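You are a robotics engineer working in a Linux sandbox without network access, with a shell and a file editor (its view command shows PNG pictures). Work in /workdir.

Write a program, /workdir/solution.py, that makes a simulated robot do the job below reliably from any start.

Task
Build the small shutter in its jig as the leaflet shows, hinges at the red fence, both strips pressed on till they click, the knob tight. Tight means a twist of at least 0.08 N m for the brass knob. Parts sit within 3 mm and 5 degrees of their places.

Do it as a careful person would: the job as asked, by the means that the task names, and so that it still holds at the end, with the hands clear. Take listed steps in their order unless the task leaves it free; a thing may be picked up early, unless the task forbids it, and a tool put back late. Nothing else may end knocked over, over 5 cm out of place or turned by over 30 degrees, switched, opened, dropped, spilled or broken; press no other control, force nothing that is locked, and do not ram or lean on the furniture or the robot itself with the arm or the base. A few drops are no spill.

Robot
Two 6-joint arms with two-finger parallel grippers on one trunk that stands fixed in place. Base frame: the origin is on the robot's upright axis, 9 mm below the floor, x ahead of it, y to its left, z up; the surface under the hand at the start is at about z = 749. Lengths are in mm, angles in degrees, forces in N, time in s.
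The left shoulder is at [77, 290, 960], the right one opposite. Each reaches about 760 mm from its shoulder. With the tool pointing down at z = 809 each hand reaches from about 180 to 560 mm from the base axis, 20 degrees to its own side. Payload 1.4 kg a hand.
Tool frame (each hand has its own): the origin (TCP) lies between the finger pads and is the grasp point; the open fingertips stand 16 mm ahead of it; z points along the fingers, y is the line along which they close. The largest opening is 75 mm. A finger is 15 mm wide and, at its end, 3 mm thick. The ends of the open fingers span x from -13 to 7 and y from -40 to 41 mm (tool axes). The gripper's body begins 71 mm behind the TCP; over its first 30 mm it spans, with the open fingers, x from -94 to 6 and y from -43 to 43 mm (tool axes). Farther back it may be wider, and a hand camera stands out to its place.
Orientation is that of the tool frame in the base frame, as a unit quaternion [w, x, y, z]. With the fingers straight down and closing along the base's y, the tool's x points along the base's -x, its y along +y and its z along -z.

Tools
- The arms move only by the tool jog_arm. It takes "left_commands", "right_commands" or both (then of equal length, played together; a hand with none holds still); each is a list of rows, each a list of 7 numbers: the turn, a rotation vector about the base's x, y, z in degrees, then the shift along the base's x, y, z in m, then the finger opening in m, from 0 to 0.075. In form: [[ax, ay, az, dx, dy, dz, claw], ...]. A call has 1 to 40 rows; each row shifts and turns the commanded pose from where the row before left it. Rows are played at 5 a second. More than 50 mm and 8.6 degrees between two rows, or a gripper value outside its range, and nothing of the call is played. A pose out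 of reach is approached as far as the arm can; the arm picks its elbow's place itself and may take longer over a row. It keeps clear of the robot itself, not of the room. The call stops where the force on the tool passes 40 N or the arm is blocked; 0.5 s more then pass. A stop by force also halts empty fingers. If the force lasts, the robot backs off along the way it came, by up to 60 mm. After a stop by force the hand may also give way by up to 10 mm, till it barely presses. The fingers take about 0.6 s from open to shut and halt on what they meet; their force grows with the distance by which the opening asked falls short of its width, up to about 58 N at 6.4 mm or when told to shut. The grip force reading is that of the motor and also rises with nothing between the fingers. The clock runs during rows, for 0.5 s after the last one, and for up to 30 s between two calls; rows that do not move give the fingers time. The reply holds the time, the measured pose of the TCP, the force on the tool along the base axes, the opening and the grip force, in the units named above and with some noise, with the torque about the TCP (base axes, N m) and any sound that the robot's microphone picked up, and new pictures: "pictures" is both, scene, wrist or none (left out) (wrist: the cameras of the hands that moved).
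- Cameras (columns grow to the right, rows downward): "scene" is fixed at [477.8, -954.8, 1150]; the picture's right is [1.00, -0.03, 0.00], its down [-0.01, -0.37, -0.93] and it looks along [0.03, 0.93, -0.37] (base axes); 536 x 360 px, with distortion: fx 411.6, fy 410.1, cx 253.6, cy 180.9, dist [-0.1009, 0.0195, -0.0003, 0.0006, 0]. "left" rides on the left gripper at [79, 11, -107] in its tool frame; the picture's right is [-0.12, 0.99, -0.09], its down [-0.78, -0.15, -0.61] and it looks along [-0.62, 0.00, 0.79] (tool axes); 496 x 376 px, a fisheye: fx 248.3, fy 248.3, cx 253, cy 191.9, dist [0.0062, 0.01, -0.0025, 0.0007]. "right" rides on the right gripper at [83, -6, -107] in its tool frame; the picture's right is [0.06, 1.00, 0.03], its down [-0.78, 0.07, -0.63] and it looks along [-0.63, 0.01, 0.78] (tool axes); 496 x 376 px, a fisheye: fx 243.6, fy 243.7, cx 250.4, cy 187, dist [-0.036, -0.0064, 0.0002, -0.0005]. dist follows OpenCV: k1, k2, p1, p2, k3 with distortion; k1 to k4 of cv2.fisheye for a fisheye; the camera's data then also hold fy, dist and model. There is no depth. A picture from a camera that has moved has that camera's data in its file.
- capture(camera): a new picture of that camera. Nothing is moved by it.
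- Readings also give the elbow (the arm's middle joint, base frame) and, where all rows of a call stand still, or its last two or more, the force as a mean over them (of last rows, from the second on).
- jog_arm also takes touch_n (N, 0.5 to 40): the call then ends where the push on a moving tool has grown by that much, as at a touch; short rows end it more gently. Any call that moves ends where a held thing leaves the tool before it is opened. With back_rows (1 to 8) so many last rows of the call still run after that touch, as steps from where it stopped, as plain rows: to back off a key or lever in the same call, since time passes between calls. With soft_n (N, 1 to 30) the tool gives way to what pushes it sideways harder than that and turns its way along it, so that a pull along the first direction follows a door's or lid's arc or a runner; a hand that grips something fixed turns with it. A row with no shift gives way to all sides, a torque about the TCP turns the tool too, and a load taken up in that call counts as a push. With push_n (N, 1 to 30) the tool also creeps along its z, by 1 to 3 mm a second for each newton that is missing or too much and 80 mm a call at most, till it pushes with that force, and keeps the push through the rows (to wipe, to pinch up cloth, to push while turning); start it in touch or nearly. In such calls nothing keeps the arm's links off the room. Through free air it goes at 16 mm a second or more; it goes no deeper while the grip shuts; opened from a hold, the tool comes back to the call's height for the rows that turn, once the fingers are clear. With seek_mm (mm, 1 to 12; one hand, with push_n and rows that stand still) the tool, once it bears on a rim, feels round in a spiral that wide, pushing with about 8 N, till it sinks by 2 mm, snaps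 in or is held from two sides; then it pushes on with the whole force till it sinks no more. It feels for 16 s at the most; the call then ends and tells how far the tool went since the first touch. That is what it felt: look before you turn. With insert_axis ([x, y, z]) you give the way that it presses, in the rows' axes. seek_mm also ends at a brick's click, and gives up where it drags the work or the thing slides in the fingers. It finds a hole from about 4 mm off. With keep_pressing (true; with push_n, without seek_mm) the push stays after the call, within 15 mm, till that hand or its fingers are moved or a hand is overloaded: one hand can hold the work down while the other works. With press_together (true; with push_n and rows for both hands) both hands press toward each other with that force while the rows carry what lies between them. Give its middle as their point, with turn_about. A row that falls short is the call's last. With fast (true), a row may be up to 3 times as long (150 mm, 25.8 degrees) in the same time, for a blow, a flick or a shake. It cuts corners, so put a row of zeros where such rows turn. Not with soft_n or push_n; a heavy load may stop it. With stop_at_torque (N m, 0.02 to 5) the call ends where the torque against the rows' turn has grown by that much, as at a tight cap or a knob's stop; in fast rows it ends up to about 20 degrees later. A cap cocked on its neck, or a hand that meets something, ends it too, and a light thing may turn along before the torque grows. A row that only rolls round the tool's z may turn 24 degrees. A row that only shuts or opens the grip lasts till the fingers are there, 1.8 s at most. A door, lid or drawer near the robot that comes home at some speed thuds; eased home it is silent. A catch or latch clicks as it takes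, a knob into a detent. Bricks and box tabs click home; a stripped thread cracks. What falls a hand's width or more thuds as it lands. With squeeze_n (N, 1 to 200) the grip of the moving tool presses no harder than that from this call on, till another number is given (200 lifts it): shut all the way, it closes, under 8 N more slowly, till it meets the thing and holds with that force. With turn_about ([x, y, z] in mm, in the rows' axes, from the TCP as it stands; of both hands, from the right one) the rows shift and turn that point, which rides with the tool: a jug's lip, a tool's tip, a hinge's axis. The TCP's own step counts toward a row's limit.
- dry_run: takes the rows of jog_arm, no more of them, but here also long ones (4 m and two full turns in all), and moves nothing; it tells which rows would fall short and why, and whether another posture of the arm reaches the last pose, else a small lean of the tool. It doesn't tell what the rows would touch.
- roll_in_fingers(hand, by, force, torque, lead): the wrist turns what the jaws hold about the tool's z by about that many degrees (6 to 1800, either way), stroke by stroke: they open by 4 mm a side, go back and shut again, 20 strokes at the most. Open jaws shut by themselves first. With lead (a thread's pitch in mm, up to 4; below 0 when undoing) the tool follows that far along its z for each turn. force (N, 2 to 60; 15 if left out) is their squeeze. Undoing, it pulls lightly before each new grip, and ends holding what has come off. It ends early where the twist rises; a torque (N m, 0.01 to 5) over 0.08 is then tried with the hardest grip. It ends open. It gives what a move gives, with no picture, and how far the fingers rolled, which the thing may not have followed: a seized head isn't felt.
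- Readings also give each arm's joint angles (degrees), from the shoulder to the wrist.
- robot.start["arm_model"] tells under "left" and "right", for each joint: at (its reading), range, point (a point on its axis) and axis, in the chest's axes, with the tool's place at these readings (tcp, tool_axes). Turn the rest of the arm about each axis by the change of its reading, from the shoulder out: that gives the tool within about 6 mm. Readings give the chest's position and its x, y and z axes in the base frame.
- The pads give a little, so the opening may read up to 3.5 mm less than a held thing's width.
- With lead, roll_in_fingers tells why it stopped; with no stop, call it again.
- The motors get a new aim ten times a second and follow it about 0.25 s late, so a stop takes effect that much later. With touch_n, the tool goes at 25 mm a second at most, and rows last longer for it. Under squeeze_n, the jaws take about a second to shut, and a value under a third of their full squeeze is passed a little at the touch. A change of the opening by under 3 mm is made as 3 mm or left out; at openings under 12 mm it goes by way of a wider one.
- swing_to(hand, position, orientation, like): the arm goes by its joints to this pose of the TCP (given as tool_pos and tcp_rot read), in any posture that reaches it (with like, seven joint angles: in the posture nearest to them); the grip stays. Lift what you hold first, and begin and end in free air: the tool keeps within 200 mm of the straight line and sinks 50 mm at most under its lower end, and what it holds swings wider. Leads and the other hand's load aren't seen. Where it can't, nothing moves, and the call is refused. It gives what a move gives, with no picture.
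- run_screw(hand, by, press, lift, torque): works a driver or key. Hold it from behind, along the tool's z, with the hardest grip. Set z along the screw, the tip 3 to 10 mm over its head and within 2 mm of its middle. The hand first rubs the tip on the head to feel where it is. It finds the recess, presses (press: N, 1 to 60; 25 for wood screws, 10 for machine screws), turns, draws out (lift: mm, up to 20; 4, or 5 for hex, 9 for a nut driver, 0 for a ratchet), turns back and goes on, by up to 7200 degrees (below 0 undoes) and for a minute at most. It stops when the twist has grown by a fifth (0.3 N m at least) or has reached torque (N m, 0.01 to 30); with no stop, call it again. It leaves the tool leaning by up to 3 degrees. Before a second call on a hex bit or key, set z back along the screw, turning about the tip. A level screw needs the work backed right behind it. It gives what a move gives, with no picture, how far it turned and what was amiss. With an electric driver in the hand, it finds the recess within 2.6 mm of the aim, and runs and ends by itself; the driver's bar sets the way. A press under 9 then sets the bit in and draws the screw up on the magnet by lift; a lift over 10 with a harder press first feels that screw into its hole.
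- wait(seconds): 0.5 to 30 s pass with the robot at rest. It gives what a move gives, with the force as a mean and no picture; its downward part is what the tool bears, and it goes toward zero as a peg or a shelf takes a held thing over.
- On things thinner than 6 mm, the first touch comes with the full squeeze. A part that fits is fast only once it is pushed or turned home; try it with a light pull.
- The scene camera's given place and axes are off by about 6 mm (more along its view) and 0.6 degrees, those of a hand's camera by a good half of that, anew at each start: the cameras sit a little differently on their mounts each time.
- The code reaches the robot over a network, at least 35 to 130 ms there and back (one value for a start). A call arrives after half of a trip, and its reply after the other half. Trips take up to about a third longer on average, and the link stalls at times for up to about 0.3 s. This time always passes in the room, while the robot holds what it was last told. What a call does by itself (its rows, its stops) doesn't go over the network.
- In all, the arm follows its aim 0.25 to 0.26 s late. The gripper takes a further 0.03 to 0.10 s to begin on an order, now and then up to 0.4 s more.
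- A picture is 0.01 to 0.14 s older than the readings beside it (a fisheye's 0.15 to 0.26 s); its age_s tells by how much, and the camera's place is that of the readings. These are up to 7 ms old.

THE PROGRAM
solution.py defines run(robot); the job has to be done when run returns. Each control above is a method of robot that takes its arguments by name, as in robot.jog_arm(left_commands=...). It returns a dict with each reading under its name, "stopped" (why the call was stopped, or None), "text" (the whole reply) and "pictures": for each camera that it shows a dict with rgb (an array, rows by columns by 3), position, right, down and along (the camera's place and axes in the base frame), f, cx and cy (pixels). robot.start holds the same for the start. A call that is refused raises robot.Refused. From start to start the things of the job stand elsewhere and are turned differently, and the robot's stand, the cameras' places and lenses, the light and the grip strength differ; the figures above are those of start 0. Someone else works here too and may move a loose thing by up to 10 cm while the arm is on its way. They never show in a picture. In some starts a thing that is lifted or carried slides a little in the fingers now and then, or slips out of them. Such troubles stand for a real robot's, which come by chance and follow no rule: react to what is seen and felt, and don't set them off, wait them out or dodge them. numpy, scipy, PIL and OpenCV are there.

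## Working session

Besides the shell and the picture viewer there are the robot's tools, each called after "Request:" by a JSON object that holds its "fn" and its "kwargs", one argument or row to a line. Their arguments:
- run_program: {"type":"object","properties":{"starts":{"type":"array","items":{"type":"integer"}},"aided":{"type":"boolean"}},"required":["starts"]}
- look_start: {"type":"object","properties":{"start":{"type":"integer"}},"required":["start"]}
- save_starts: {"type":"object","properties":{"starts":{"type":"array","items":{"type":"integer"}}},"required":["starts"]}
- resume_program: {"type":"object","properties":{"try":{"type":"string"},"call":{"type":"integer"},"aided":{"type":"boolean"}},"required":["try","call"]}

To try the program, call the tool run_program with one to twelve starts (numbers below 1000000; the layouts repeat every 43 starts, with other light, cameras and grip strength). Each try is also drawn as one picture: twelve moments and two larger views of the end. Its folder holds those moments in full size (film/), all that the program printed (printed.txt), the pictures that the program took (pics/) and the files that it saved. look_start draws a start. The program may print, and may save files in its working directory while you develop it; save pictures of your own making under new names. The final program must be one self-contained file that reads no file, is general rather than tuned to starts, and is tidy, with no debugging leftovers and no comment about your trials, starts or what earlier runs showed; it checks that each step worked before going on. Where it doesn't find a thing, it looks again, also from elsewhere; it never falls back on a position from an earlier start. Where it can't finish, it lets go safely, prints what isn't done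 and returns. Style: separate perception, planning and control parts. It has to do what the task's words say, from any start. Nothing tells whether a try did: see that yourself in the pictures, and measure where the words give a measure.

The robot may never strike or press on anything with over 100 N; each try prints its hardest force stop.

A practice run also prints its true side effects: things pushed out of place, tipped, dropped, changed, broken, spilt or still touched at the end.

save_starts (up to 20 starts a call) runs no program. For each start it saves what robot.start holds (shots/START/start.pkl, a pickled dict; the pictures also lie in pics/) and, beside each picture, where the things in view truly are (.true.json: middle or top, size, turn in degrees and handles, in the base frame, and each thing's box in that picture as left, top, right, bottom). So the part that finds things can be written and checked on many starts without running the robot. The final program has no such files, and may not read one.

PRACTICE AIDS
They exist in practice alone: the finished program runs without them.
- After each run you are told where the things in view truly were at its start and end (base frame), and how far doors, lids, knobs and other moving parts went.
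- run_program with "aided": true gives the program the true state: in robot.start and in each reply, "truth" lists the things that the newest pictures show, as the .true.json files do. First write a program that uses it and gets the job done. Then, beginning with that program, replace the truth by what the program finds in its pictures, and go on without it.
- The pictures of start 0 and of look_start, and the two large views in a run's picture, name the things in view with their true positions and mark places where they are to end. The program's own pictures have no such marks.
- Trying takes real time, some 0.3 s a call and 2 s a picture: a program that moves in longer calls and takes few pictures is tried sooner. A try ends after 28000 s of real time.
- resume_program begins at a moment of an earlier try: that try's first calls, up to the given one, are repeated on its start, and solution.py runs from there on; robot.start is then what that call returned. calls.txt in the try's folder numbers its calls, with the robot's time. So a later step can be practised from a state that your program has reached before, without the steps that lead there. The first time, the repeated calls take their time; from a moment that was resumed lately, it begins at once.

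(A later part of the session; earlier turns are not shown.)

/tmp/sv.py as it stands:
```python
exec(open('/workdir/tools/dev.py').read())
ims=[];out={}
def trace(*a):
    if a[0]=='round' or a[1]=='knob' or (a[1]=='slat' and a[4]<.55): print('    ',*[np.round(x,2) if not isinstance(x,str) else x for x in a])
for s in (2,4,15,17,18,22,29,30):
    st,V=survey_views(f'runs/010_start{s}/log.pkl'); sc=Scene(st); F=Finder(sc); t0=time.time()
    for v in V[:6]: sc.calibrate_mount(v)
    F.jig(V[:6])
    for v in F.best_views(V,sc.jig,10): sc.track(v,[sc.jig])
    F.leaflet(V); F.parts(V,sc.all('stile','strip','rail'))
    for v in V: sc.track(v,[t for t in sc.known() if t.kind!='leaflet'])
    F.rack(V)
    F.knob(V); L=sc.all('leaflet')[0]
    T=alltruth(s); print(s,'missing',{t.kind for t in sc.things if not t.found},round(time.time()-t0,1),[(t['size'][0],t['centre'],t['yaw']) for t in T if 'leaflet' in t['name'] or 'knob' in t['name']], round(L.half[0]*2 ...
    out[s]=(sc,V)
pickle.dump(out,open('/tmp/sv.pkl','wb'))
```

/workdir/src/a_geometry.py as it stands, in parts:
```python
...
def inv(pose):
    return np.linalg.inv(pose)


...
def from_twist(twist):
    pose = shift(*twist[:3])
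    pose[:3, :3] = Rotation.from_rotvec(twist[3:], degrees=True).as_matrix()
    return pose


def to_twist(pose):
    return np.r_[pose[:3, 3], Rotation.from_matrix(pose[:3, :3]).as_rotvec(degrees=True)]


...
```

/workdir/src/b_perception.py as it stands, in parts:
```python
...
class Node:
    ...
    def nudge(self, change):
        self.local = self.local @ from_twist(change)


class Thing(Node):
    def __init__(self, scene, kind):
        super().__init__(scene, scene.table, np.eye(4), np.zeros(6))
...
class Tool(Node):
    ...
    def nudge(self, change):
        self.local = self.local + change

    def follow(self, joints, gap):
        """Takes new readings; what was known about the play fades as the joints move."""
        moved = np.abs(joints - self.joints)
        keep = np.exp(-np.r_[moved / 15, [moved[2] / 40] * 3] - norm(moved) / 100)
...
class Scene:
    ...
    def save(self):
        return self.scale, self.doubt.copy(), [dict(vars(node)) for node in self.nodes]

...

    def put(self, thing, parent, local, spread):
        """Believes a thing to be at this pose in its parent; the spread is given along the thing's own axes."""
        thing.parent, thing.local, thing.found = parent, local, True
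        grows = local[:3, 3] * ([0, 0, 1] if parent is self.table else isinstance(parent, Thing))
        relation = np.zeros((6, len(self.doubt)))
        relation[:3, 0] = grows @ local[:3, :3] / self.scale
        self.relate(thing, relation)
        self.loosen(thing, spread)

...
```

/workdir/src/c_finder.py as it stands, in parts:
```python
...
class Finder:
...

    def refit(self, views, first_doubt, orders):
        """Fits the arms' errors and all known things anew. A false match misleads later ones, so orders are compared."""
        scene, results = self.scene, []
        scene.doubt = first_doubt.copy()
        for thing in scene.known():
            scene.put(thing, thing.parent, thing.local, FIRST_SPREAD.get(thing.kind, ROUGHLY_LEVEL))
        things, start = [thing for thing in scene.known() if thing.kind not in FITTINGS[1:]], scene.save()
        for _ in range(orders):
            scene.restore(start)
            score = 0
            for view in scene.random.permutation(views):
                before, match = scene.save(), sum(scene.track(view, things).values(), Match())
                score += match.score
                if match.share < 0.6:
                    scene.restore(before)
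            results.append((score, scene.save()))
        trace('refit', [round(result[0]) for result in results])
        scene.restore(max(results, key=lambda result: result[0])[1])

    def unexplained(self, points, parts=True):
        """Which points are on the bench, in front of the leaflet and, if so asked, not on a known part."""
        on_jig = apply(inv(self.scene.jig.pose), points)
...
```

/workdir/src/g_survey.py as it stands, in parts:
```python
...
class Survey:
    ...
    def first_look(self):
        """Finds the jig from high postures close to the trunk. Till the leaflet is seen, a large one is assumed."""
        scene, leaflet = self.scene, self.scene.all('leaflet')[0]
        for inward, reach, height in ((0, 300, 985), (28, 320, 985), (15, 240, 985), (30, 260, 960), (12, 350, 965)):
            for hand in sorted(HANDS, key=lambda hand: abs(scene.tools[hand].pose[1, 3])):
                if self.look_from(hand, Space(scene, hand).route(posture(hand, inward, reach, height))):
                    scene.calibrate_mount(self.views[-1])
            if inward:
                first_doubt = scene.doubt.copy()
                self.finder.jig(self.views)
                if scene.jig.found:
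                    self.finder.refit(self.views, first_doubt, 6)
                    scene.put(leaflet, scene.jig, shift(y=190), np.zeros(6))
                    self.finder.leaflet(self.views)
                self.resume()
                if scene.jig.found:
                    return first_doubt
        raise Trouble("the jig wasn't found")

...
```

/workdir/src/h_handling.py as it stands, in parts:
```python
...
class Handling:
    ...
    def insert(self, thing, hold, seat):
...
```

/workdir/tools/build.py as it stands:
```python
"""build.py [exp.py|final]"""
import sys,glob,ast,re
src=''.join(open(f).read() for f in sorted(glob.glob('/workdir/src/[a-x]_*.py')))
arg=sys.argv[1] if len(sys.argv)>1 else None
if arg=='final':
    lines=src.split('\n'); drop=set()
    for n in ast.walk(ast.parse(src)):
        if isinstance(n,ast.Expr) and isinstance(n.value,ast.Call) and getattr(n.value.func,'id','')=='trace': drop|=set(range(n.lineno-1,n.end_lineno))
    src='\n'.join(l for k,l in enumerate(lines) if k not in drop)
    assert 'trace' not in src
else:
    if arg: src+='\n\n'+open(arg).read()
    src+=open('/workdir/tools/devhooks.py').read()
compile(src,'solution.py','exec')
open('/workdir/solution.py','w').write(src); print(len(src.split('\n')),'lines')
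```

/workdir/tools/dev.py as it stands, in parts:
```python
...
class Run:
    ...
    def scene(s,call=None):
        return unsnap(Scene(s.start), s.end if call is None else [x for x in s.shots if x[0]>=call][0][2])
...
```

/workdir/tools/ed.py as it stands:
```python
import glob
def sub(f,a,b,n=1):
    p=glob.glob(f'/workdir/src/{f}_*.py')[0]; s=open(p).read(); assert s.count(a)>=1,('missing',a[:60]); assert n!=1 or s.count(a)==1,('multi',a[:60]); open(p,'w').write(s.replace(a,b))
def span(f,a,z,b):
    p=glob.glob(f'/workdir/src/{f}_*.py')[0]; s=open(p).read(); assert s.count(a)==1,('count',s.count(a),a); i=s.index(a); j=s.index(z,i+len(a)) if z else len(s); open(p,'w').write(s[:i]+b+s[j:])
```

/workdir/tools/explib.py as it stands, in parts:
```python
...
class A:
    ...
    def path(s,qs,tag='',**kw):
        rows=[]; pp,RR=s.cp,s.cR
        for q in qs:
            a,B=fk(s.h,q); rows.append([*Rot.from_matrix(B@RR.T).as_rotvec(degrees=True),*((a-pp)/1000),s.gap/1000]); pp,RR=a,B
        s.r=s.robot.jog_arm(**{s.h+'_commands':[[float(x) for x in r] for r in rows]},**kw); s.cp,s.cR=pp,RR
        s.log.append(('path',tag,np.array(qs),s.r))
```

```bash
cd /workdir && cp -r data /tmp/data_keep; grep -n "FIRST_SPREAD\|ROUGHLY_LEVEL" src/*.py | head; A="038_start28 038_start29 038_start30 038_start31 038_start32 038_start33 038_start34 038_start35 038_start36 038_start37 038_start38 038_start39"; B="036_start4 036_start11 036_start12 036_start17 036_start27 036_start8 036_start14 036_start0 036_start1 036_start2 036_start3 036_start5"; (timeout 570 python3 tools/sv.py $A > /tmp/a1.txt & timeout 570 python3 tools/sv.py $B > /tmp/b1.txt; wait); cat /tmp/a1.txt /tmp/b1.txt | cut -c1-62
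```

```text
src/c_finder.py:127:ROUGHLY_LEVEL, TUMBLED = np.array([6, 4, 0.1, 0.1, 0.05, 1.5]), np.array([6, 4, 4, 9, 2.5, 2.5])
src/c_finder.py:128:FIRST_SPREAD = {'jig': [8, 4, 0, 0.02, 0.02, 1.5], 'rack': [6, 5, 0, 0.02, 0.02, 1.5], 'slat': [3, 0.5, 0.3, 3, 0.1, 0.5],
src/c_finder.py:214:            guesses = [(scene.jig, scene.table, spot @ turn('z', angle) @ shift(y=-104), FIRST_SPREAD['jig'])
src/c_finder.py:224:            scene.put(thing, thing.parent, thing.local, FIRST_SPREAD.get(thing.kind, ROUGHLY_LEVEL))
src/c_finder.py:339:        return thing, self.scene.table, local, np.abs(adjoint(turn('x', roll))) @ ROUGHLY_LEVEL if level else TUMBLED
src/c_finder.py:386:                        ROUGHLY_LEVEL) for kind, thing in missing.items() for angle in angles[:1 + ('stile' in kind)]]
src/c_finder.py:408:            scene.put(rack, scene.table, spot @ shift(y=aside), FIRST_SPREAD['rack'])
start28 16 24s err 1.2/2.9 dz 4.0 scale -0.006+-0.001 hin 82 s
start29 16 22s err 0.8/1.8 dz 2.3 scale +0.001+-0.002 hin 87 s
start30 16 23s err 0.7/1.2 dz 0.7 scale -0.002+-0.001 hin 90 s
start31 16 22s err 0.6/1.3 dz 2.1 scale -0.002+-0.001 hin 83 s
start32 15 21s err 0.7/1.4 dz 2.8 scale -0.002+-0.001 hin 81 s
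start33 16 22s err 0.7/1.3 dz 0.0 scale -0.002+-0.001 hin 87 s
start34 16 20s err 0.9/1.7 dz 0.2 scale +0.001+-0.002 hin 73 s
start35 16 22s err 7.7/21.6 dz 10.1 scale -0.017+-0.002 hin 89
start36 16 19s err 0.8/1.6 dz 3.4 scale -0.001+-0.001 hin 80 s
start37 16 19s err 0.8/1.8 dz 2.4 scale -0.003+-0.001 hin 72 s
start38 16 21s err 1.1/2.4 dz 3.9 scale +0.001+-0.001 hin 88 s
start39 16 20s err 0.6/1.1 dz 4.2 scale -0.001+-0.002 hin 89 s
start4 16 23s err 0.7/1.2 dz 0.4 scale -0.002+-0.001 hin 86 st
start11 16 21s err 1.0/1.8 dz 4.5 scale +0.001+-0.001 hin 83 s
start12 16 23s err 1.5/5.2 dz 4.1 scale -0.004+-0.002 hin 92 s
start17 16 22s err 1.0/1.8 dz 0.1 scale -0.002+-0.001 hin 89 s
start27 16 22s err 2.6/5.8 dz -0.0 scale +0.000+-0.002 hin 82 
start8 16 22s err 0.9/2.1 dz 2.1 scale -0.000+-0.001 hin 89 st
start14 16 28s err 1.2/2.1 dz 1.7 scale +0.002+-0.001 hin 85 s
start0 16 20s err 1.6/2.5 dz 1.7 scale +0.003+-0.001 hin 89 st
start1 16 20s err 0.8/1.4 dz 0.7 scale -0.000+-0.002 hin 87 st
start2 16 20s err 1.1/2.3 dz 1.7 scale -0.003+-0.001 hin 90 st
start3 15 19s err 11.1/21.0 dz 2.5 scale +0.003+-0.001 hin 83 
start5 16 19s err 0.8/2.1 dz 3.0 scale -0.002+-0.001 hin 87 st
```

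```bash
cd /workdir && cp -r src /tmp/src_keep && cat > /tmp/e.py <<'EOF'
import sys; sys.path.insert(0,'tools')
from ed import *
sub('b','''    def put(self, thing, parent, local, spread):''','''    def pull_toward(self, saved):
        """How an earlier belief about the arms, the bench and the kit's size pulls at each number of the state."""
        offset = np.zeros(len(self.doubt))
        offset[0] = saved[0] - self.scale
        for node, fields in zip(self.nodes, saved[2]):
            if not isinstance(node, Thing):
                offset[node.block] = node.offset(fields['local'])
        return np.linalg.pinv(saved[1]) @ offset

    def put(self, thing, parent, local, spread):''')
sub('b','''        self.local = self.local @ from_twist(change)
''','''        self.local = self.local @ from_twist(change)

    def offset(self, local):
        return to_twist(inv(self.local) @ local)
''')
sub('b','''        self.local = self.local + change
''','''        self.local = self.local + change

    def offset(self, local):
        return np.r_[(local - self.local)[:12], 0 * self.PLAY]
''')
sub('c',"def refit(self, views, first_doubt, orders):","def refit(self, views, prior, orders):")
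sub('c',"        scene.doubt = first_doubt.copy()\n","        scene.doubt, pull = prior[1].copy(), scene.pull_toward(prior)\n")
sub('c',"key=lambda result: result[0])[1])\n\n    def unexplained","key=lambda result: result[0])[1])\n        scene.nudge(scene.doubt @ pull)\n\n    def unexplained")
sub('g',"first_doubt = scene.doubt.copy()","first_doubt = scene.save()")
sub('g',"first_doubt","prior",0)
EOF
python3 /tmp/e.py;  A="038_start28 038_start29 038_start30 038_start31 038_start32 038_start33 038_start34 038_start35 038_start36 038_start37 038_start38 038_start39"; B="036_start4 036_start11 036_start12 036_start17 036_start27 036_start8 036_start14 036_start0 036_start1 036_start2 036_start3 036_start5"; (timeout 570 python3 tools/sv.py $A > /tmp/a2.txt & timeout 570 python3 tools/sv.py $B > /tmp/b2.txt; wait); cat /tmp/a2.txt /tmp/b2.txt | cut -c1-62
```

```text
start28 16 23s err 0.7/1.5 dz 2.0 scale -0.003+-0.001 hin 82 s
start29 16 21s err 1.0/2.2 dz 3.0 scale +0.001+-0.002 hin 86 s
start30 16 21s err 0.6/1.1 dz 1.4 scale -0.002+-0.001 hin 90 s
start31 16 22s err 0.7/1.4 dz 2.1 scale -0.001+-0.001 hin 83 s
start32 15 21s err 0.7/1.6 dz 2.6 scale -0.001+-0.001 hin 81 s
start33 16 22s err 1.0/1.9 dz -1.3 scale -0.000+-0.001 hin 87 
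start34 16 21s err 0.9/1.6 dz 0.4 scale +0.001+-0.002 hin 73 s
start35 16 22s err 4.1/6.2 dz 6.7 scale -0.013+-0.002 hin 89 s
start36 16 22s err 0.8/1.7 dz 2.8 scale -0.000+-0.001 hin 80 s
start37 16 20s err 0.6/1.2 dz 1.7 scale -0.002+-0.001 hin 72 s
start38 16 22s err 1.1/2.6 dz 3.1 scale +0.001+-0.001 hin 88 s
start39 16 22s err 0.7/1.2 dz 3.1 scale +0.000+-0.002 hin 88 s
start4 16 21s err 0.7/1.4 dz 0.4 scale -0.002+-0.001 hin 86 st
start11 16 21s err 1.0/1.8 dz 4.0 scale +0.002+-0.001 hin 83 s
start12 16 21s err 1.2/5.2 dz 2.3 scale -0.002+-0.002 hin 92 s
start17 16 22s err 1.3/2.2 dz -0.1 scale -0.001+-0.001 hin 88 
start27 16 22s err 10.5/27.0 dz 1.2 scale -0.001+-0.002 hin 81
start8 16 22s err 1.2/2.2 dz 0.9 scale +0.001+-0.001 hin 89 st
start14 16 29s err 1.2/2.7 dz 2.5 scale +0.001+-0.001 hin 85 s
start0 16 22s err 1.6/2.4 dz 1.4 scale +0.004+-0.001 hin 89 st
start1 16 22s err 1.0/1.7 dz 0.0 scale +0.001+-0.002 hin 87 st
start2 16 21s err 1.3/2.6 dz 1.3 scale -0.002+-0.001 hin 90 st
start3 15 21s err 13.7/17.4 dz 3.0 scale +0.002+-0.001 hin 83 
start5 16 21s err 0.7/2.0 dz 3.5 scale -0.002+-0.001 hin 87 st
```

```bash
cd /workdir && python3 tools/build.py
```

```text
2924 lines
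```

Request:
{"fn": "run_program", "kwargs": {
  "starts": [34,35,39,40,41,42,26,18,15,23,16,43],
  "aided": true
}}

```text
start 34: the program ran to its end; ended at 1717 s after 789 calls; force stops 0; side effects: none; picture: runs/041_start34/film.png
truly, at the start (base frame, mm): hinged stile middle [257.0, -439.0, 761.0], turned 168.0 degrees; studded stile middle [262.0, -380.0, 766.0], turned 166.0 degrees; cross rail middle [585.0, 64.0, 750.0], turned -5.0 degrees; cross rail middle [526.0, 240.0, 750.0], turned -8.0 degrees; louver slat middle [348.0, 305.0, 763.0], turned -83.0 degrees; louver slat middle [352.0, 275.0, 763.0], turned -83.0 degrees; louver slat middle [356.0, 246.0, 763.0], turned -83.0 degrees; louver slat middle [369.0, 217.0, 763.0], turned -83.0 degrees; louver slat middle [364.0, 186.0, 763.0], turned -83.0 degrees; louver slat middle [367.0, 156.0, 763.0], turned -83.0 degrees; louver slat middle [371.0, 126.0, 763.0], turned -83.0 degrees; louver slat middle [375.0, 97.0, 763.0], turned -83.0 degrees; two-hole strip middle [324.0, -533.0, 759.0], turned 1.0 degrees; three-hole strip middle [324.0, -601.0, 759.0], turned -173.0 degrees; brass knob middle [422.0, -357.0, 756.0], turned 99.0 degrees; slat rack middle [362.0, 201.0, 751.0], turned -83.0 degrees
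truly, at the end (base frame, mm): hinged stile middle [408.0, -174.0, 770.0], turned -104.0 degrees; studded stile middle [248.0, -132.0, 775.0], turned -105.0 degrees; cross rail middle [291.0, -286.0, 774.0], turned 76.0 degrees; cross rail middle [361.0, -18.0, 774.0], turned -105.0 degrees; louver slat middle [351.0, -57.0, 768.0], turned -105.0 degrees; louver slat middle [344.0, -84.0, 768.0], turned -105.0 degrees; louver slat middle [337.0, -112.0, 768.0], turned -105.0 degrees; louver slat middle [323.0, -166.0, 768.0], turned -105.0 degrees; louver slat middle [316.0, -193.0, 768.0], turned -105.0 degrees; louver slat middle [330.0, -139.0, 768.0], turned -105.0 degrees; louver slat middle [309.0, -220.0, 768.0], turned -105.0 degrees; louver slat middle [302.0, -248.0, 768.0], turned -105.0 degrees; two-hole strip middle [405.0, -173.0, 785.0], turned 76.0 degrees; three-hole strip middle [248.0, -132.0, 785.0], turned -105.0 degrees; brass knob middle [248.0, -132.0, 802.0], turned 54.0 degrees; strip rest middle [324.0, -565.0, 749.0], turned -90.0 degrees
The shutter is built.
calls 789 pics 213 cpu 91

start 35: the program ran to its end; ended at 1758 s after 778 calls; force stops 0; side effects: none; picture: runs/041_start35/film.png
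truly, at the start (base frame, mm): hinged stile middle [577.0, -253.0, 762.0], turned 3.0 degrees; studded stile middle [547.0, -375.0, 767.0], turned 12.0 degrees; cross rail middle [694.0, 231.0, 752.0], turned -166.0 degrees; cross rail middle [648.0, 32.0, 752.0], turned -5.0 degrees; louver slat middle [454.0, 339.0, 764.0], turned -81.0 degrees; louver slat middle [459.0, 310.0, 764.0], turned -81.0 degrees; louver slat middle [464.0, 281.0, 764.0], turned -81.0 degrees; louver slat middle [469.0, 252.0, 764.0], turned -81.0 degrees; louver slat middle [473.0, 223.0, 764.0], turned -81.0 degrees; louver slat middle [478.0, 194.0, 764.0], turned -81.0 degrees; louver slat middle [483.0, 165.0, 764.0], turned -81.0 degrees; louver slat middle [488.0, 136.0, 764.0], turned -81.0 degrees; two-hole strip middle [590.0, -525.0, 761.0], turned -149.0 degrees; three-hole strip middle [559.0, -467.0, 761.0], turned 23.0 degrees; brass knob middle [689.0, -168.0, 758.0], turned -19.0 degrees; slat rack middle [471.0, 238.0, 753.0], turned -81.0 degrees
truly, at the end (base frame, mm): hinged stile middle [599.0, -74.0, 772.0], turned -88.0 degrees; studded stile middle [437.0, -80.0, 776.0], turned -88.0 degrees; cross rail middle [512.0, 59.0, 775.0], turned -88.0 degrees; cross rail middle [521.0, -212.0, 775.0], turned -88.0 degrees; louver slat middle [513.0, 19.0, 769.0], turned -88.0 degrees; louver slat middle [514.0, -8.0, 769.0], turned -88.0 degrees; louver slat middle [515.0, -36.0, 769.0], turned -88.0 degrees; louver slat middle [516.0, -63.0, 769.0], turned -88.0 degrees; louver slat middle [517.0, -90.0, 769.0], turned -88.0 degrees; louver slat middle [518.0, -118.0, 769.0], turned -88.0 degrees; louver slat middle [519.0, -145.0, 769.0], turned -88.0 degrees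; louver slat middle [520.0, -173.0, 769.0], turned -88.0 degrees; two-hole strip middle [596.0, -74.0, 786.0], turned -88.0 degrees; three-hole strip middle [437.0, -80.0, 786.0], turned 92.0 degrees; brass knob middle [437.0, -80.0, 803.0], turned -93.0 degrees; strip rest middle [573.0, -494.0, 751.0], turned -67.0 degrees
The shutter is built.
calls 778 pics 225 cpu 115

start 39: the program ran to its end; ended at 1500 s after 674 calls; force stops 0; side effects: none; picture: runs/041_start39/film.png
truly, at the start (base frame, mm): hinged stile middle [584.0, -182.0, 756.0], turned -156.0 degrees; studded stile middle [509.0, -271.0, 761.0], turned 20.0 degrees; cross rail middle [454.0, 368.0, 745.0], turned 0.0 degrees; cross rail middle [738.0, 302.0, 745.0], turned -41.0 degrees; louver slat middle [244.0, 417.0, 758.0], turned -63.0 degrees; louver slat middle [258.0, 389.0, 758.0], turned -63.0 degrees; louver slat middle [271.0, 362.0, 758.0], turned -63.0 degrees; louver slat middle [285.0, 335.0, 758.0], turned -63.0 degrees; louver slat middle [299.0, 307.0, 758.0], turned -63.0 degrees; louver slat middle [313.0, 280.0, 758.0], turned -63.0 degrees; louver slat middle [327.0, 252.0, 758.0], turned -63.0 degrees; louver slat middle [340.0, 225.0, 758.0], turned -63.0 degrees; two-hole strip middle [529.0, -372.0, 754.0], turned 10.0 degrees; three-hole strip middle [548.0, -439.0, 754.0], turned 1.0 degrees; brass knob middle [624.0, -74.0, 751.0], turned -95.0 degrees; slat rack middle [292.0, 321.0, 746.0], turned -63.0 degrees
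truly, at the end (base frame, mm): hinged stile middle [523.0, 4.0, 765.0], turned -76.0 degrees; studded stile middle [359.0, -37.0, 771.0], turned -76.0 degrees; cross rail middle [404.0, 120.0, 769.0], turned -76.0 degrees; cross rail middle [474.0, -153.0, 769.0], turned 104.0 degrees; louver slat middle [449.0, -59.0, 763.0], turned 104.0 degrees; louver slat middle [456.0, -86.0, 763.0], turned 104.0 degrees; louver slat middle [413.0, 80.0, 763.0], turned -76.0 degrees; louver slat middle [420.0, 53.0, 763.0], turned -76.0 degrees; louver slat middle [427.0, 25.0, 763.0], turned -76.0 degrees; louver slat middle [435.0, -3.0, 763.0], turned -76.0 degrees; louver slat middle [442.0, -31.0, 763.0], turned -76.0 degrees; louver slat middle [463.0, -114.0, 763.0], turned -76.0 degrees; two-hole strip middle [520.0, 3.0, 781.0], turned 105.0 degrees; three-hole strip middle [359.0, -37.0, 781.0], turned 104.0 degrees; brass knob middle [359.0, -37.0, 798.0], turned 69.0 degrees; slat rack middle [291.0, 323.0, 746.0], turned -63.0 degrees
The shutter is built.
calls 674 pics 194 cpu 76

start 40: the program ran to its end; ended at 902 s after 446 calls; force stops 0; side effects: none; picture: runs/041_start40/film.png
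truly, at the start (base frame, mm): hinged stile middle [635.0, -231.0, 763.0], turned 4.0 degrees; studded stile middle [597.0, -336.0, 768.0], turned -6.0 degrees; cross rail middle [621.0, 325.0, 753.0], turned 174.0 degrees; cross rail middle [691.0, 259.0, 753.0], turned 3.0 degrees; louver slat middle [492.0, 394.0, 765.0], turned -88.0 degrees; louver slat middle [493.0, 364.0, 765.0], turned -88.0 degrees; louver slat middle [494.0, 334.0, 765.0], turned -88.0 degrees; louver slat middle [495.0, 304.0, 765.0], turned -88.0 degrees; louver slat middle [496.0, 273.0, 765.0], turned -88.0 degrees; louver slat middle [497.0, 243.0, 765.0], turned -88.0 degrees; louver slat middle [497.0, 213.0, 765.0], turned -88.0 degrees; louver slat middle [498.0, 183.0, 765.0], turned -88.0 degrees; two-hole strip middle [535.0, -420.0, 762.0], turned -176.0 degrees; three-hole strip middle [526.0, -486.0, 762.0], turned -176.0 degrees; brass knob middle [698.0, -88.0, 758.0], turned 159.0 degrees; strip rest middle [529.0, -450.0, 752.0], turned -93.0 degrees
truly, at the end (base frame, mm): hinged stile middle [637.0, -288.0, 763.0], turned -15.0 degrees; studded stile middle [446.0, -49.0, 778.0], turned -91.0 degrees; cross rail middle [621.0, 325.0, 753.0], turned 174.0 degrees; cross rail middle [691.0, 259.0, 753.0], turned 3.0 degrees; louver slat middle [492.0, 394.0, 765.0], turned -88.0 degrees; louver slat middle [493.0, 364.0, 765.0], turned -88.0 degrees; louver slat middle [494.0, 334.0, 765.0], turned -88.0 degrees; louver slat middle [495.0, 304.0, 765.0], turned -88.0 degrees; louver slat middle [496.0, 273.0, 765.0], turned -88.0 degrees; louver slat middle [497.0, 243.0, 765.0], turned -88.0 degrees; louver slat middle [497.0, 213.0, 765.0], turned -88.0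 degrees; louver slat middle [498.0, 183.0, 765.0], turned -88.0 degrees; two-hole strip middle [535.0, -420.0, 762.0], turned -176.0 degrees; three-hole strip middle [526.0, -486.0, 762.0], turned -176.0 degrees; brass knob middle [426.0, -250.0, 758.0], turned 86.0 degrees; strip rest middle [529.0, -450.0, 752.0], turned -93.0 degrees
Giving up: too many tries at one step.
Not done: hinged stile, right cross rail, left cross rail, slat 1 from the right, slat 2 from the right, slat 3 from the right, slat 4 from the right, slat 5 from the right, slat 6 from the right, slat 7 from the right, slat 8 from the right, two-hole strip, three-hole strip, knob.
calls 446 pics 144 cpu 90

start 41: the program ran to its end; ended at 254 s after 48 calls; force stops 0; side effects: none; picture: runs/041_start41/film.png
truly, at the start (base frame, mm): hinged stile middle [421.0, -274.0, 766.0], turned 3.0 degrees; studded stile middle [440.0, -372.0, 771.0], turned 6.0 degrees; cross rail middle [681.0, 305.0, 756.0], turned -109.0 degrees; cross rail middle [618.0, 136.0, 756.0], turned -11.0 degrees; louver slat middle [433.0, 395.0, 768.0], turned -86.0 degrees; louver slat middle [435.0, 365.0, 768.0], turned -86.0 degrees; louver slat middle [437.0, 335.0, 768.0], turned -86.0 degrees; louver slat middle [448.0, 306.0, 768.0], turned -86.0 degrees; louver slat middle [442.0, 275.0, 768.0], turned -86.0 degrees; louver slat middle [444.0, 246.0, 768.0], turned -86.0 degrees; louver slat middle [446.0, 216.0, 768.0], turned -86.0 degrees; louver slat middle [449.0, 186.0, 768.0], turned -86.0 degrees; two-hole strip middle [454.0, -478.0, 765.0], turned -166.0 degrees; three-hole strip middle [458.0, -542.0, 765.0], turned -167.0 degrees; brass knob middle [639.0, -300.0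, 761.0], turned 115.0 degrees; slat rack middle [441.0, 290.0, 756.0], turned -86.0 degrees
truly, at the end (base frame, mm): hinged stile middle [421.0, -274.0, 766.0], turned 3.0 degrees; studded stile middle [440.0, -372.0, 771.0], turned 6.0 degrees; cross rail middle [681.0, 305.0, 756.0], turned -109.0 degrees; cross rail middle [618.0, 136.0, 756.0], turned -11.0 degrees; louver slat middle [433.0, 395.0, 768.0], turned -86.0 degrees; louver slat middle [435.0, 365.0, 768.0], turned -86.0 degrees; louver slat middle [437.0, 335.0, 768.0], turned -86.0 degrees; louver slat middle [448.0, 306.0, 768.0], turned -86.0 degrees; louver slat middle [442.0, 275.0, 768.0], turned -86.0 degrees; louver slat middle [444.0, 246.0, 768.0], turned -86.0 degrees; louver slat middle [446.0, 216.0, 768.0], turned -86.0 degrees; louver slat middle [449.0, 186.0, 768.0], turned -86.0 degrees; two-hole strip middle [454.0, -478.0, 765.0], turned -166.0 degrees; three-hole strip middle [458.0, -542.0, 765.0], turned -167.0 degrees; brass knob middle [639.0, -300.0, 761.0], turned 115.0 degrees; slat rack middle [441.0, 290.0, 756.0], turned -86.0 degrees
truly, parts that move: left front window handle turns from 0 (shut) to 90 (open) degrees: 0 at the start, 0 to 0 on the way, 0 at the end
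Giving up: the three-hole strip wasn't found.
Not done: hinged stile, studded stile, right cross rail, left cross rail, slat 1 from the right, slat 2 from the right, slat 3 from the right, slat 4 from the right, slat 5 from the right, slat 6 from the right, slat 7 from the right, slat 8 from the right, two-hole strip, three-hole strip, knob.
calls 48 pics 23 cpu 213

start 42: the program ran to its end; ended at 1438 s after 661 calls; force stops 0; side effects: none; picture: runs/041_start42/film.png
truly, at the start (base frame, mm): hinged stile middle [424.0, -124.0, 761.0], turned 2.0 degrees; studded stile middle [455.0, -202.0, 765.0], turned 11.0 degrees; cross rail middle [383.0, 421.0, 750.0], turned 15.0 degrees; cross rail middle [505.0, 380.0, 750.0], turned -18.0 degrees; louver slat middle [201.0, 522.0, 763.0], turned -73.0 degrees; louver slat middle [215.0, 494.0, 763.0], turned -73.0 degrees; louver slat middle [223.0, 466.0, 763.0], turned -73.0 degrees; louver slat middle [232.0, 438.0, 763.0], turned -73.0 degrees; louver slat middle [240.0, 409.0, 763.0], turned -73.0 degrees; louver slat middle [249.0, 381.0, 763.0], turned -73.0 degrees; louver slat middle [257.0, 352.0, 763.0], turned -73.0 degrees; louver slat middle [266.0, 324.0, 763.0], turned -73.0 degrees; two-hole strip middle [479.0, -344.0, 759.0], turned -162.0 degrees; three-hole strip middle [459.0, -286.0, 759.0], turned 19.0 degrees; brass knob middle [593.0, 53.0, 756.0], turned -95.0 degrees; slat rack middle [236.0, 423.0, 751.0], turned -73.0 degrees
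truly, at the end (base frame, mm): hinged stile middle [467.0, 102.0, 770.0], turned -79.0 degrees; studded stile middle [306.0, 72.0, 775.0], turned -79.0 degrees; cross rail middle [360.0, 221.0, 773.0], turned -80.0 degrees; cross rail middle [411.0, -47.0, 773.0], turned -80.0 degrees; louver slat middle [403.0, -8.0, 768.0], turned -79.0 degrees; louver slat middle [397.0, 19.0, 768.0], turned -79.0 degrees; louver slat middle [392.0, 46.0, 768.0], turned -79.0 degrees; louver slat middle [387.0, 73.0, 768.0], turned -79.0 degrees; louver slat middle [372.0, 155.0, 768.0], turned -79.0 degrees; louver slat middle [382.0, 101.0, 768.0], turned -79.0 degrees; louver slat middle [368.0, 183.0, 768.0], turned -79.0 degrees; louver slat middle [377.0, 128.0, 768.0], turned -79.0 degrees; two-hole strip middle [464.0, 102.0, 785.0], turned -79.0 degrees; three-hole strip middle [306.0, 72.0, 785.0], turned 101.0 degrees; brass knob middle [306.0, 72.0, 801.0], turned 31.0 degrees; slat rack middle [236.0, 425.0, 751.0], turned -74.0 degrees
The shutter is built.
calls 661 pics 205 cpu 99

start 26: the program ran to its end; ended at 1418 s after 660 calls; force stops 0; side effects: none; picture: runs/041_start26/film.png
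truly, at the start (base frame, mm): hinged stile middle [336.0, -237.0, 748.0], turned 179.0 degrees; studded stile middle [309.0, -322.0, 753.0], turned -3.0 degrees; cross rail middle [511.0, 258.0, 738.0], turned 6.0 degrees; cross rail middle [626.0, 359.0, 738.0], turned 128.0 degrees; louver slat middle [362.0, 463.0, 750.0], turned -95.0 degrees; louver slat middle [372.0, 432.0, 750.0], turned -95.0 degrees; louver slat middle [357.0, 403.0, 750.0], turned -95.0 degrees; louver slat middle [354.0, 373.0, 750.0], turned -95.0 degrees; louver slat middle [351.0, 343.0, 750.0], turned -95.0 degrees; louver slat middle [349.0, 313.0, 750.0], turned -95.0 degrees; louver slat middle [346.0, 283.0, 750.0], turned -95.0 degrees; louver slat middle [344.0, 252.0, 750.0], turned -95.0 degrees; two-hole strip middle [287.0, -502.0, 747.0], turned 149.0 degrees; three-hole strip middle [316.0, -449.0, 747.0], turned -29.0 degrees; brass knob middle [517.0, -16.0, 743.0], turned 161.0 degrees; slat rack middle [353.0, 358.0, 739.0], turned -95.0 degrees
truly, at the end (base frame, mm): hinged stile middle [442.0, -36.0, 758.0], turned -98.0 degrees; studded stile middle [277.0, -13.0, 763.0], turned -98.0 degrees; cross rail middle [377.0, 114.0, 761.0], turned 82.0 degrees; cross rail middle [338.0, -163.0, 761.0], turned 82.0 degrees; louver slat middle [348.0, -94.0, 755.0], turned -98.0 degrees; louver slat middle [343.0, -122.0, 755.0], turned -98.0 degrees; louver slat middle [351.0, -66.0, 755.0], turned -98.0 degrees; louver slat middle [355.0, -38.0, 755.0], turned -98.0 degrees; louver slat middle [359.0, -10.0, 755.0], turned -98.0 degrees; louver slat middle [363.0, 18.0, 755.0], turned -98.0 degrees; louver slat middle [367.0, 46.0, 755.0], turned -98.0 degrees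; louver slat middle [371.0, 74.0, 755.0], turned -98.0 degrees; two-hole strip middle [439.0, -36.0, 773.0], turned -98.0 degrees; three-hole strip middle [277.0, -13.0, 773.0], turned 82.0 degrees; brass knob middle [277.0, -13.0, 790.0], turned 151.0 degrees; strip rest middle [302.0, -477.0, 737.0], turned -111.0 degrees
The shutter is built.
calls 660 pics 188 cpu 87

start 18: the program ran to its end; ended at 1466 s after 662 calls; force stops 0; side effects: none; picture: runs/041_start18/film.png
truly, at the start (base frame, mm): hinged stile middle [305.0, -634.0, 766.0], turned 7.0 degrees; studded stile middle [292.0, -385.0, 771.0], turned 178.0 degrees; cross rail middle [466.0, 132.0, 756.0], turned -12.0 degrees; cross rail middle [652.0, 158.0, 756.0], turned -96.0 degrees; louver slat middle [394.0, 303.0, 768.0], turned -111.0 degrees; louver slat middle [371.0, 280.0, 768.0], turned -111.0 degrees; louver slat middle [373.0, 247.0, 768.0], turned -111.0 degrees; louver slat middle [362.0, 219.0, 768.0], turned -111.0 degrees; louver slat middle [352.0, 190.0, 768.0], turned -111.0 degrees; louver slat middle [341.0, 162.0, 768.0], turned -111.0 degrees; louver slat middle [330.0, 134.0, 768.0], turned -111.0 degrees; louver slat middle [320.0, 106.0, 768.0], turned -111.0 degrees; two-hole strip middle [346.0, -477.0, 765.0], turned -13.0 degrees; three-hole strip middle [339.0, -536.0, 765.0], turned 165.0 degrees; brass knob middle [472.0, -335.0, 762.0], turned -1.0 degrees; slat rack middle [357.0, 204.0, 757.0], turned -111.0 degrees
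truly, at the end (base frame, mm): hinged stile middle [452.0, -137.0, 776.0], turned -101.0 degrees; studded stile middle [290.0, -103.0, 781.0], turned -102.0 degrees; cross rail middle [397.0, 17.0, 779.0], turned 78.0 degrees; cross rail middle [341.0, -256.0, 779.0], turned 78.0 degrees; louver slat middle [361.0, -161.0, 774.0], turned -102.0 degrees; louver slat middle [378.0, -78.0, 774.0], turned -102.0 degrees; louver slat middle [366.0, -133.0, 774.0], turned -102.0 degrees; louver slat middle [372.0, -106.0, 774.0], turned -102.0 degrees; louver slat middle [384.0, -50.0, 774.0], turned -102.0 degrees; louver slat middle [389.0, -23.0, 774.0], turned -102.0 degrees; louver slat middle [356.0, -188.0, 774.0], turned 78.0 degrees; louver slat middle [350.0, -216.0, 774.0], turned -102.0 degrees; two-hole strip middle [449.0, -136.0, 791.0], turned 78.0 degrees; three-hole strip middle [290.0, -103.0, 791.0], turned -102.0 degrees; brass knob middle [290.0, -103.0, 808.0], turned 150.0 degrees; strip rest middle [344.0, -503.0, 755.0], turned -94.0 degrees
The shutter is built.
calls 662 pics 202 cpu 82

start 15: the program ran to its end; ended at 1619 s after 707 calls; force stops 0; side effects: none; picture: runs/041_start15/film.png
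truly, at the start (base frame, mm): hinged stile middle [463.0, -417.0, 755.0], turned 4.0 degrees; studded stile middle [491.0, -357.0, 760.0], turned 2.0 degrees; cross rail middle [633.0, 169.0, 745.0], turned 0.0 degrees; cross rail middle [744.0, 183.0, 745.0], turned -178.0 degrees; louver slat middle [467.0, 311.0, 757.0], turned -75.0 degrees; louver slat middle [475.0, 283.0, 757.0], turned -75.0 degrees; louver slat middle [483.0, 254.0, 757.0], turned -75.0 degrees; louver slat middle [491.0, 225.0, 757.0], turned -75.0 degrees; louver slat middle [498.0, 196.0, 757.0], turned -75.0 degrees; louver slat middle [506.0, 167.0, 757.0], turned -75.0 degrees; louver slat middle [514.0, 138.0, 757.0], turned -75.0 degrees; louver slat middle [522.0, 110.0, 757.0], turned -75.0 degrees; two-hole strip middle [510.0, -603.0, 754.0], turned 34.0 degrees; three-hole strip middle [486.0, -547.0, 754.0], turned 35.0 degrees; brass knob middle [608.0, -264.0, 750.0], turned 141.0 degrees; slat rack middle [495.0, 210.0, 745.0], turned -75.0 degrees
truly, at the end (base frame, mm): hinged stile middle [583.0, -142.0, 764.0], turned -99.0 degrees; studded stile middle [421.0, -116.0, 769.0], turned -99.0 degrees; cross rail middle [522.0, 8.0, 768.0], turned 81.0 degrees; cross rail middle [478.0, -265.0, 768.0], turned 81.0 degrees; louver slat middle [516.0, -32.0, 762.0], turned -99.0 degrees; louver slat middle [512.0, -59.0, 762.0], turned -99.0 degrees; louver slat middle [507.0, -87.0, 762.0], turned -99.0 degrees; louver slat middle [503.0, -114.0, 762.0], turned -99.0 degrees; louver slat middle [499.0, -142.0, 762.0], turned -99.0 degrees; louver slat middle [494.0, -170.0, 762.0], turned -99.0 degrees; louver slat middle [490.0, -197.0, 762.0], turned -99.0 degrees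; louver slat middle [486.0, -225.0, 762.0], turned -99.0 degrees; two-hole strip middle [580.0, -141.0, 779.0], turned 81.0 degrees; three-hole strip middle [421.0, -116.0, 779.0], turned 81.0 degrees; brass knob middle [421.0, -116.0, 796.0], turned -114.0 degrees; strip rest middle [497.0, -570.0, 744.0], turned -61.0 degrees
The shutter is built.
calls 707 pics 204 cpu 127

start 23: the program ran to its end; ended at 1676 s after 750 calls; force stops 2, the hardest at 43 N; side effects: none; picture: runs/041_start23/film.png
truly, at the start (base frame, mm): hinged stile middle [520.0, -471.0, 758.0], turned 8.0 degrees; studded stile middle [532.0, -389.0, 762.0], turned -6.0 degrees; cross rail middle [568.0, 185.0, 748.0], turned -10.0 degrees; cross rail middle [652.0, 256.0, 748.0], turned -173.0 degrees; louver slat middle [403.0, 249.0, 760.0], turned -76.0 degrees; louver slat middle [410.0, 220.0, 760.0], turned -76.0 degrees; louver slat middle [418.0, 192.0, 760.0], turned -76.0 degrees; louver slat middle [425.0, 163.0, 760.0], turned -76.0 degrees; louver slat middle [432.0, 134.0, 760.0], turned -76.0 degrees; louver slat middle [439.0, 106.0, 760.0], turned -76.0 degrees; louver slat middle [446.0, 77.0, 760.0], turned -76.0 degrees; louver slat middle [454.0, 49.0, 760.0], turned -76.0 degrees; two-hole strip middle [497.0, -637.0, 756.0], turned 170.0 degrees; three-hole strip middle [508.0, -579.0, 756.0], turned -10.0 degrees; brass knob middle [596.0, -290.0, 753.0], turned -14.0 degrees; slat rack middle [428.0, 149.0, 748.0], turned -76.0 degrees
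truly, at the end (base frame, mm): hinged stile middle [561.0, -164.0, 767.0], turned -93.0 degrees; studded stile middle [398.0, -156.0, 772.0], turned -93.0 degrees; cross rail middle [484.0, -24.0, 770.0], turned 87.0 degrees; cross rail middle [472.0, -295.0, 770.0], turned 87.0 degrees; louver slat middle [482.0, -63.0, 765.0], turned -93.0 degrees; louver slat middle [481.0, -91.0, 765.0], turned -93.0 degrees; louver slat middle [480.0, -118.0, 765.0], turned -93.0 degrees; louver slat middle [478.0, -146.0, 765.0], turned -93.0 degrees; louver slat middle [477.0, -173.0, 765.0], turned -93.0 degrees; louver slat middle [476.0, -201.0, 765.0], turned -93.0 degrees; louver slat middle [474.0, -229.0, 765.0], turned -93.0 degrees; louver slat middle [473.0, -256.0, 765.0], turned -93.0 degrees; two-hole strip middle [558.0, -164.0, 782.0], turned -92.0 degrees; three-hole strip middle [398.0, -156.0, 782.0], turned 88.0 degrees; brass knob middle [398.0, -156.0, 798.0], turned 13.0 degrees; strip rest middle [502.0, -609.0, 746.0], turned -100.0 degrees
The shutter is built.
calls 750 pics 214 cpu 115

start 16: the program ran to its end; ended at 1261 s after 589 calls; force stops 0; side effects: none; picture: runs/041_start16/film.png
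truly, at the start (base frame, mm): hinged stile middle [435.0, -230.0, 755.0], turned -164.0 degrees; studded stile middle [393.0, -153.0, 760.0], turned -160.0 degrees; cross rail middle [395.0, 381.0, 745.0], turned 19.0 degrees; cross rail middle [556.0, 395.0, 745.0], turned -54.0 degrees; louver slat middle [238.0, 495.0, 757.0], turned -81.0 degrees; louver slat middle [243.0, 466.0, 757.0], turned -81.0 degrees; louver slat middle [247.0, 438.0, 757.0], turned -81.0 degrees; louver slat middle [252.0, 409.0, 757.0], turned -81.0 degrees; louver slat middle [256.0, 381.0, 757.0], turned -81.0 degrees; louver slat middle [261.0, 352.0, 757.0], turned -81.0 degrees; louver slat middle [266.0, 323.0, 757.0], turned -81.0 degrees; louver slat middle [270.0, 295.0, 757.0], turned -81.0 degrees; two-hole strip middle [542.0, -365.0, 755.0], turned -160.0 degrees; three-hole strip middle [514.0, -296.0, 755.0], turned -154.0 degrees; brass knob middle [472.0, 175.0, 750.0], turned 121.0 degrees; slat rack middle [254.0, 395.0, 746.0], turned -81.0 degrees
truly, at the end (base frame, mm): hinged stile middle [443.0, 78.0, 764.0], turned -77.0 degrees; studded stile middle [288.0, 42.0, 769.0], turned -77.0 degrees; cross rail middle [334.0, 189.0, 768.0], turned 103.0 degrees; cross rail middle [395.0, -70.0, 768.0], turned -77.0 degrees; louver slat middle [386.0, -32.0, 762.0], turned 103.0 degrees; louver slat middle [367.0, 47.0, 762.0], turned -77.0 degrees; louver slat middle [342.0, 152.0, 762.0], turned -77.0 degrees; louver slat middle [348.0, 126.0, 762.0], turned -77.0 degrees; louver slat middle [361.0, 73.0, 762.0], turned -77.0 degrees; louver slat middle [354.0, 99.0, 762.0], turned -77.0 degrees; louver slat middle [373.0, 20.0, 762.0], turned 103.0 degrees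; louver slat middle [379.0, -6.0, 762.0], turned 103.0 degrees; two-hole strip middle [440.0, 77.0, 779.0], turned -77.0 degrees; three-hole strip middle [288.0, 42.0, 779.0], turned -77.0 degrees; brass knob middle [288.0, 42.0, 795.0], turned 66.0 degrees; slat rack middle [253.0, 397.0, 746.0], turned -81.0 degrees
The shutter is built.
calls 589 pics 180 cpu 69

start 43: the program ran to its end; ended at 1536 s after 714 calls; force stops 0; side effects: none; picture: runs/041_start43/film.png
truly, at the start (base frame, mm): hinged stile middle [452.0, -216.0, 766.0], turned 16.0 degrees; studded stile middle [525.0, -274.0, 771.0], turned 17.0 degrees; cross rail middle [399.0, 507.0, 756.0], turned 117.0 degrees; cross rail middle [598.0, 373.0, 756.0], turned 50.0 degrees; louver slat middle [307.0, 419.0, 768.0], turned -82.0 degrees; louver slat middle [311.0, 390.0, 768.0], turned -82.0 degrees; louver slat middle [315.0, 361.0, 768.0], turned -82.0 degrees; louver slat middle [320.0, 332.0, 768.0], turned -82.0 degrees; louver slat middle [324.0, 303.0, 768.0], turned -82.0 degrees; louver slat middle [328.0, 275.0, 768.0], turned -82.0 degrees; louver slat middle [333.0, 246.0, 768.0], turned -82.0 degrees; louver slat middle [337.0, 217.0, 768.0], turned -82.0 degrees; two-hole strip middle [508.0, -460.0, 765.0], turned -180.0 degrees; three-hole strip middle [502.0, -386.0, 765.0], turned 7.0 degrees; brass knob middle [632.0, -160.0, 761.0], turned 42.0 degrees; slat rack middle [322.0, 318.0, 757.0], turned -82.0 degrees
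truly, at the end (base frame, mm): hinged stile middle [520.0, 10.0, 775.0], turned -84.0 degrees; studded stile middle [360.0, -5.0, 780.0], turned -85.0 degrees; cross rail middle [426.0, 137.0, 779.0], turned 95.0 degrees; cross rail middle [452.0, -131.0, 779.0], turned 95.0 degrees; louver slat middle [429.0, 98.0, 773.0], turned -85.0 degrees; louver slat middle [439.0, -11.0, 773.0], turned -85.0 degrees; louver slat middle [432.0, 71.0, 773.0], turned -85.0 degrees; louver slat middle [434.0, 44.0, 773.0], turned -85.0 degrees; louver slat middle [437.0, 16.0, 773.0], turned -85.0 degrees; louver slat middle [442.0, -38.0, 773.0], turned -85.0 degrees; louver slat middle [445.0, -65.0, 773.0], turned -85.0 degrees; louver slat middle [447.0, -92.0, 773.0], turned -85.0 degrees; two-hole strip middle [517.0, 10.0, 790.0], turned -85.0 degrees; three-hole strip middle [360.0, -5.0, 790.0], turned 95.0 degrees; brass knob middle [360.0, -5.0, 806.0], turned -144.0 degrees; slat rack middle [322.0, 319.0, 757.0], turned -82.0 degrees
The shutter is built.
calls 714 pics 215 cpu 81
```

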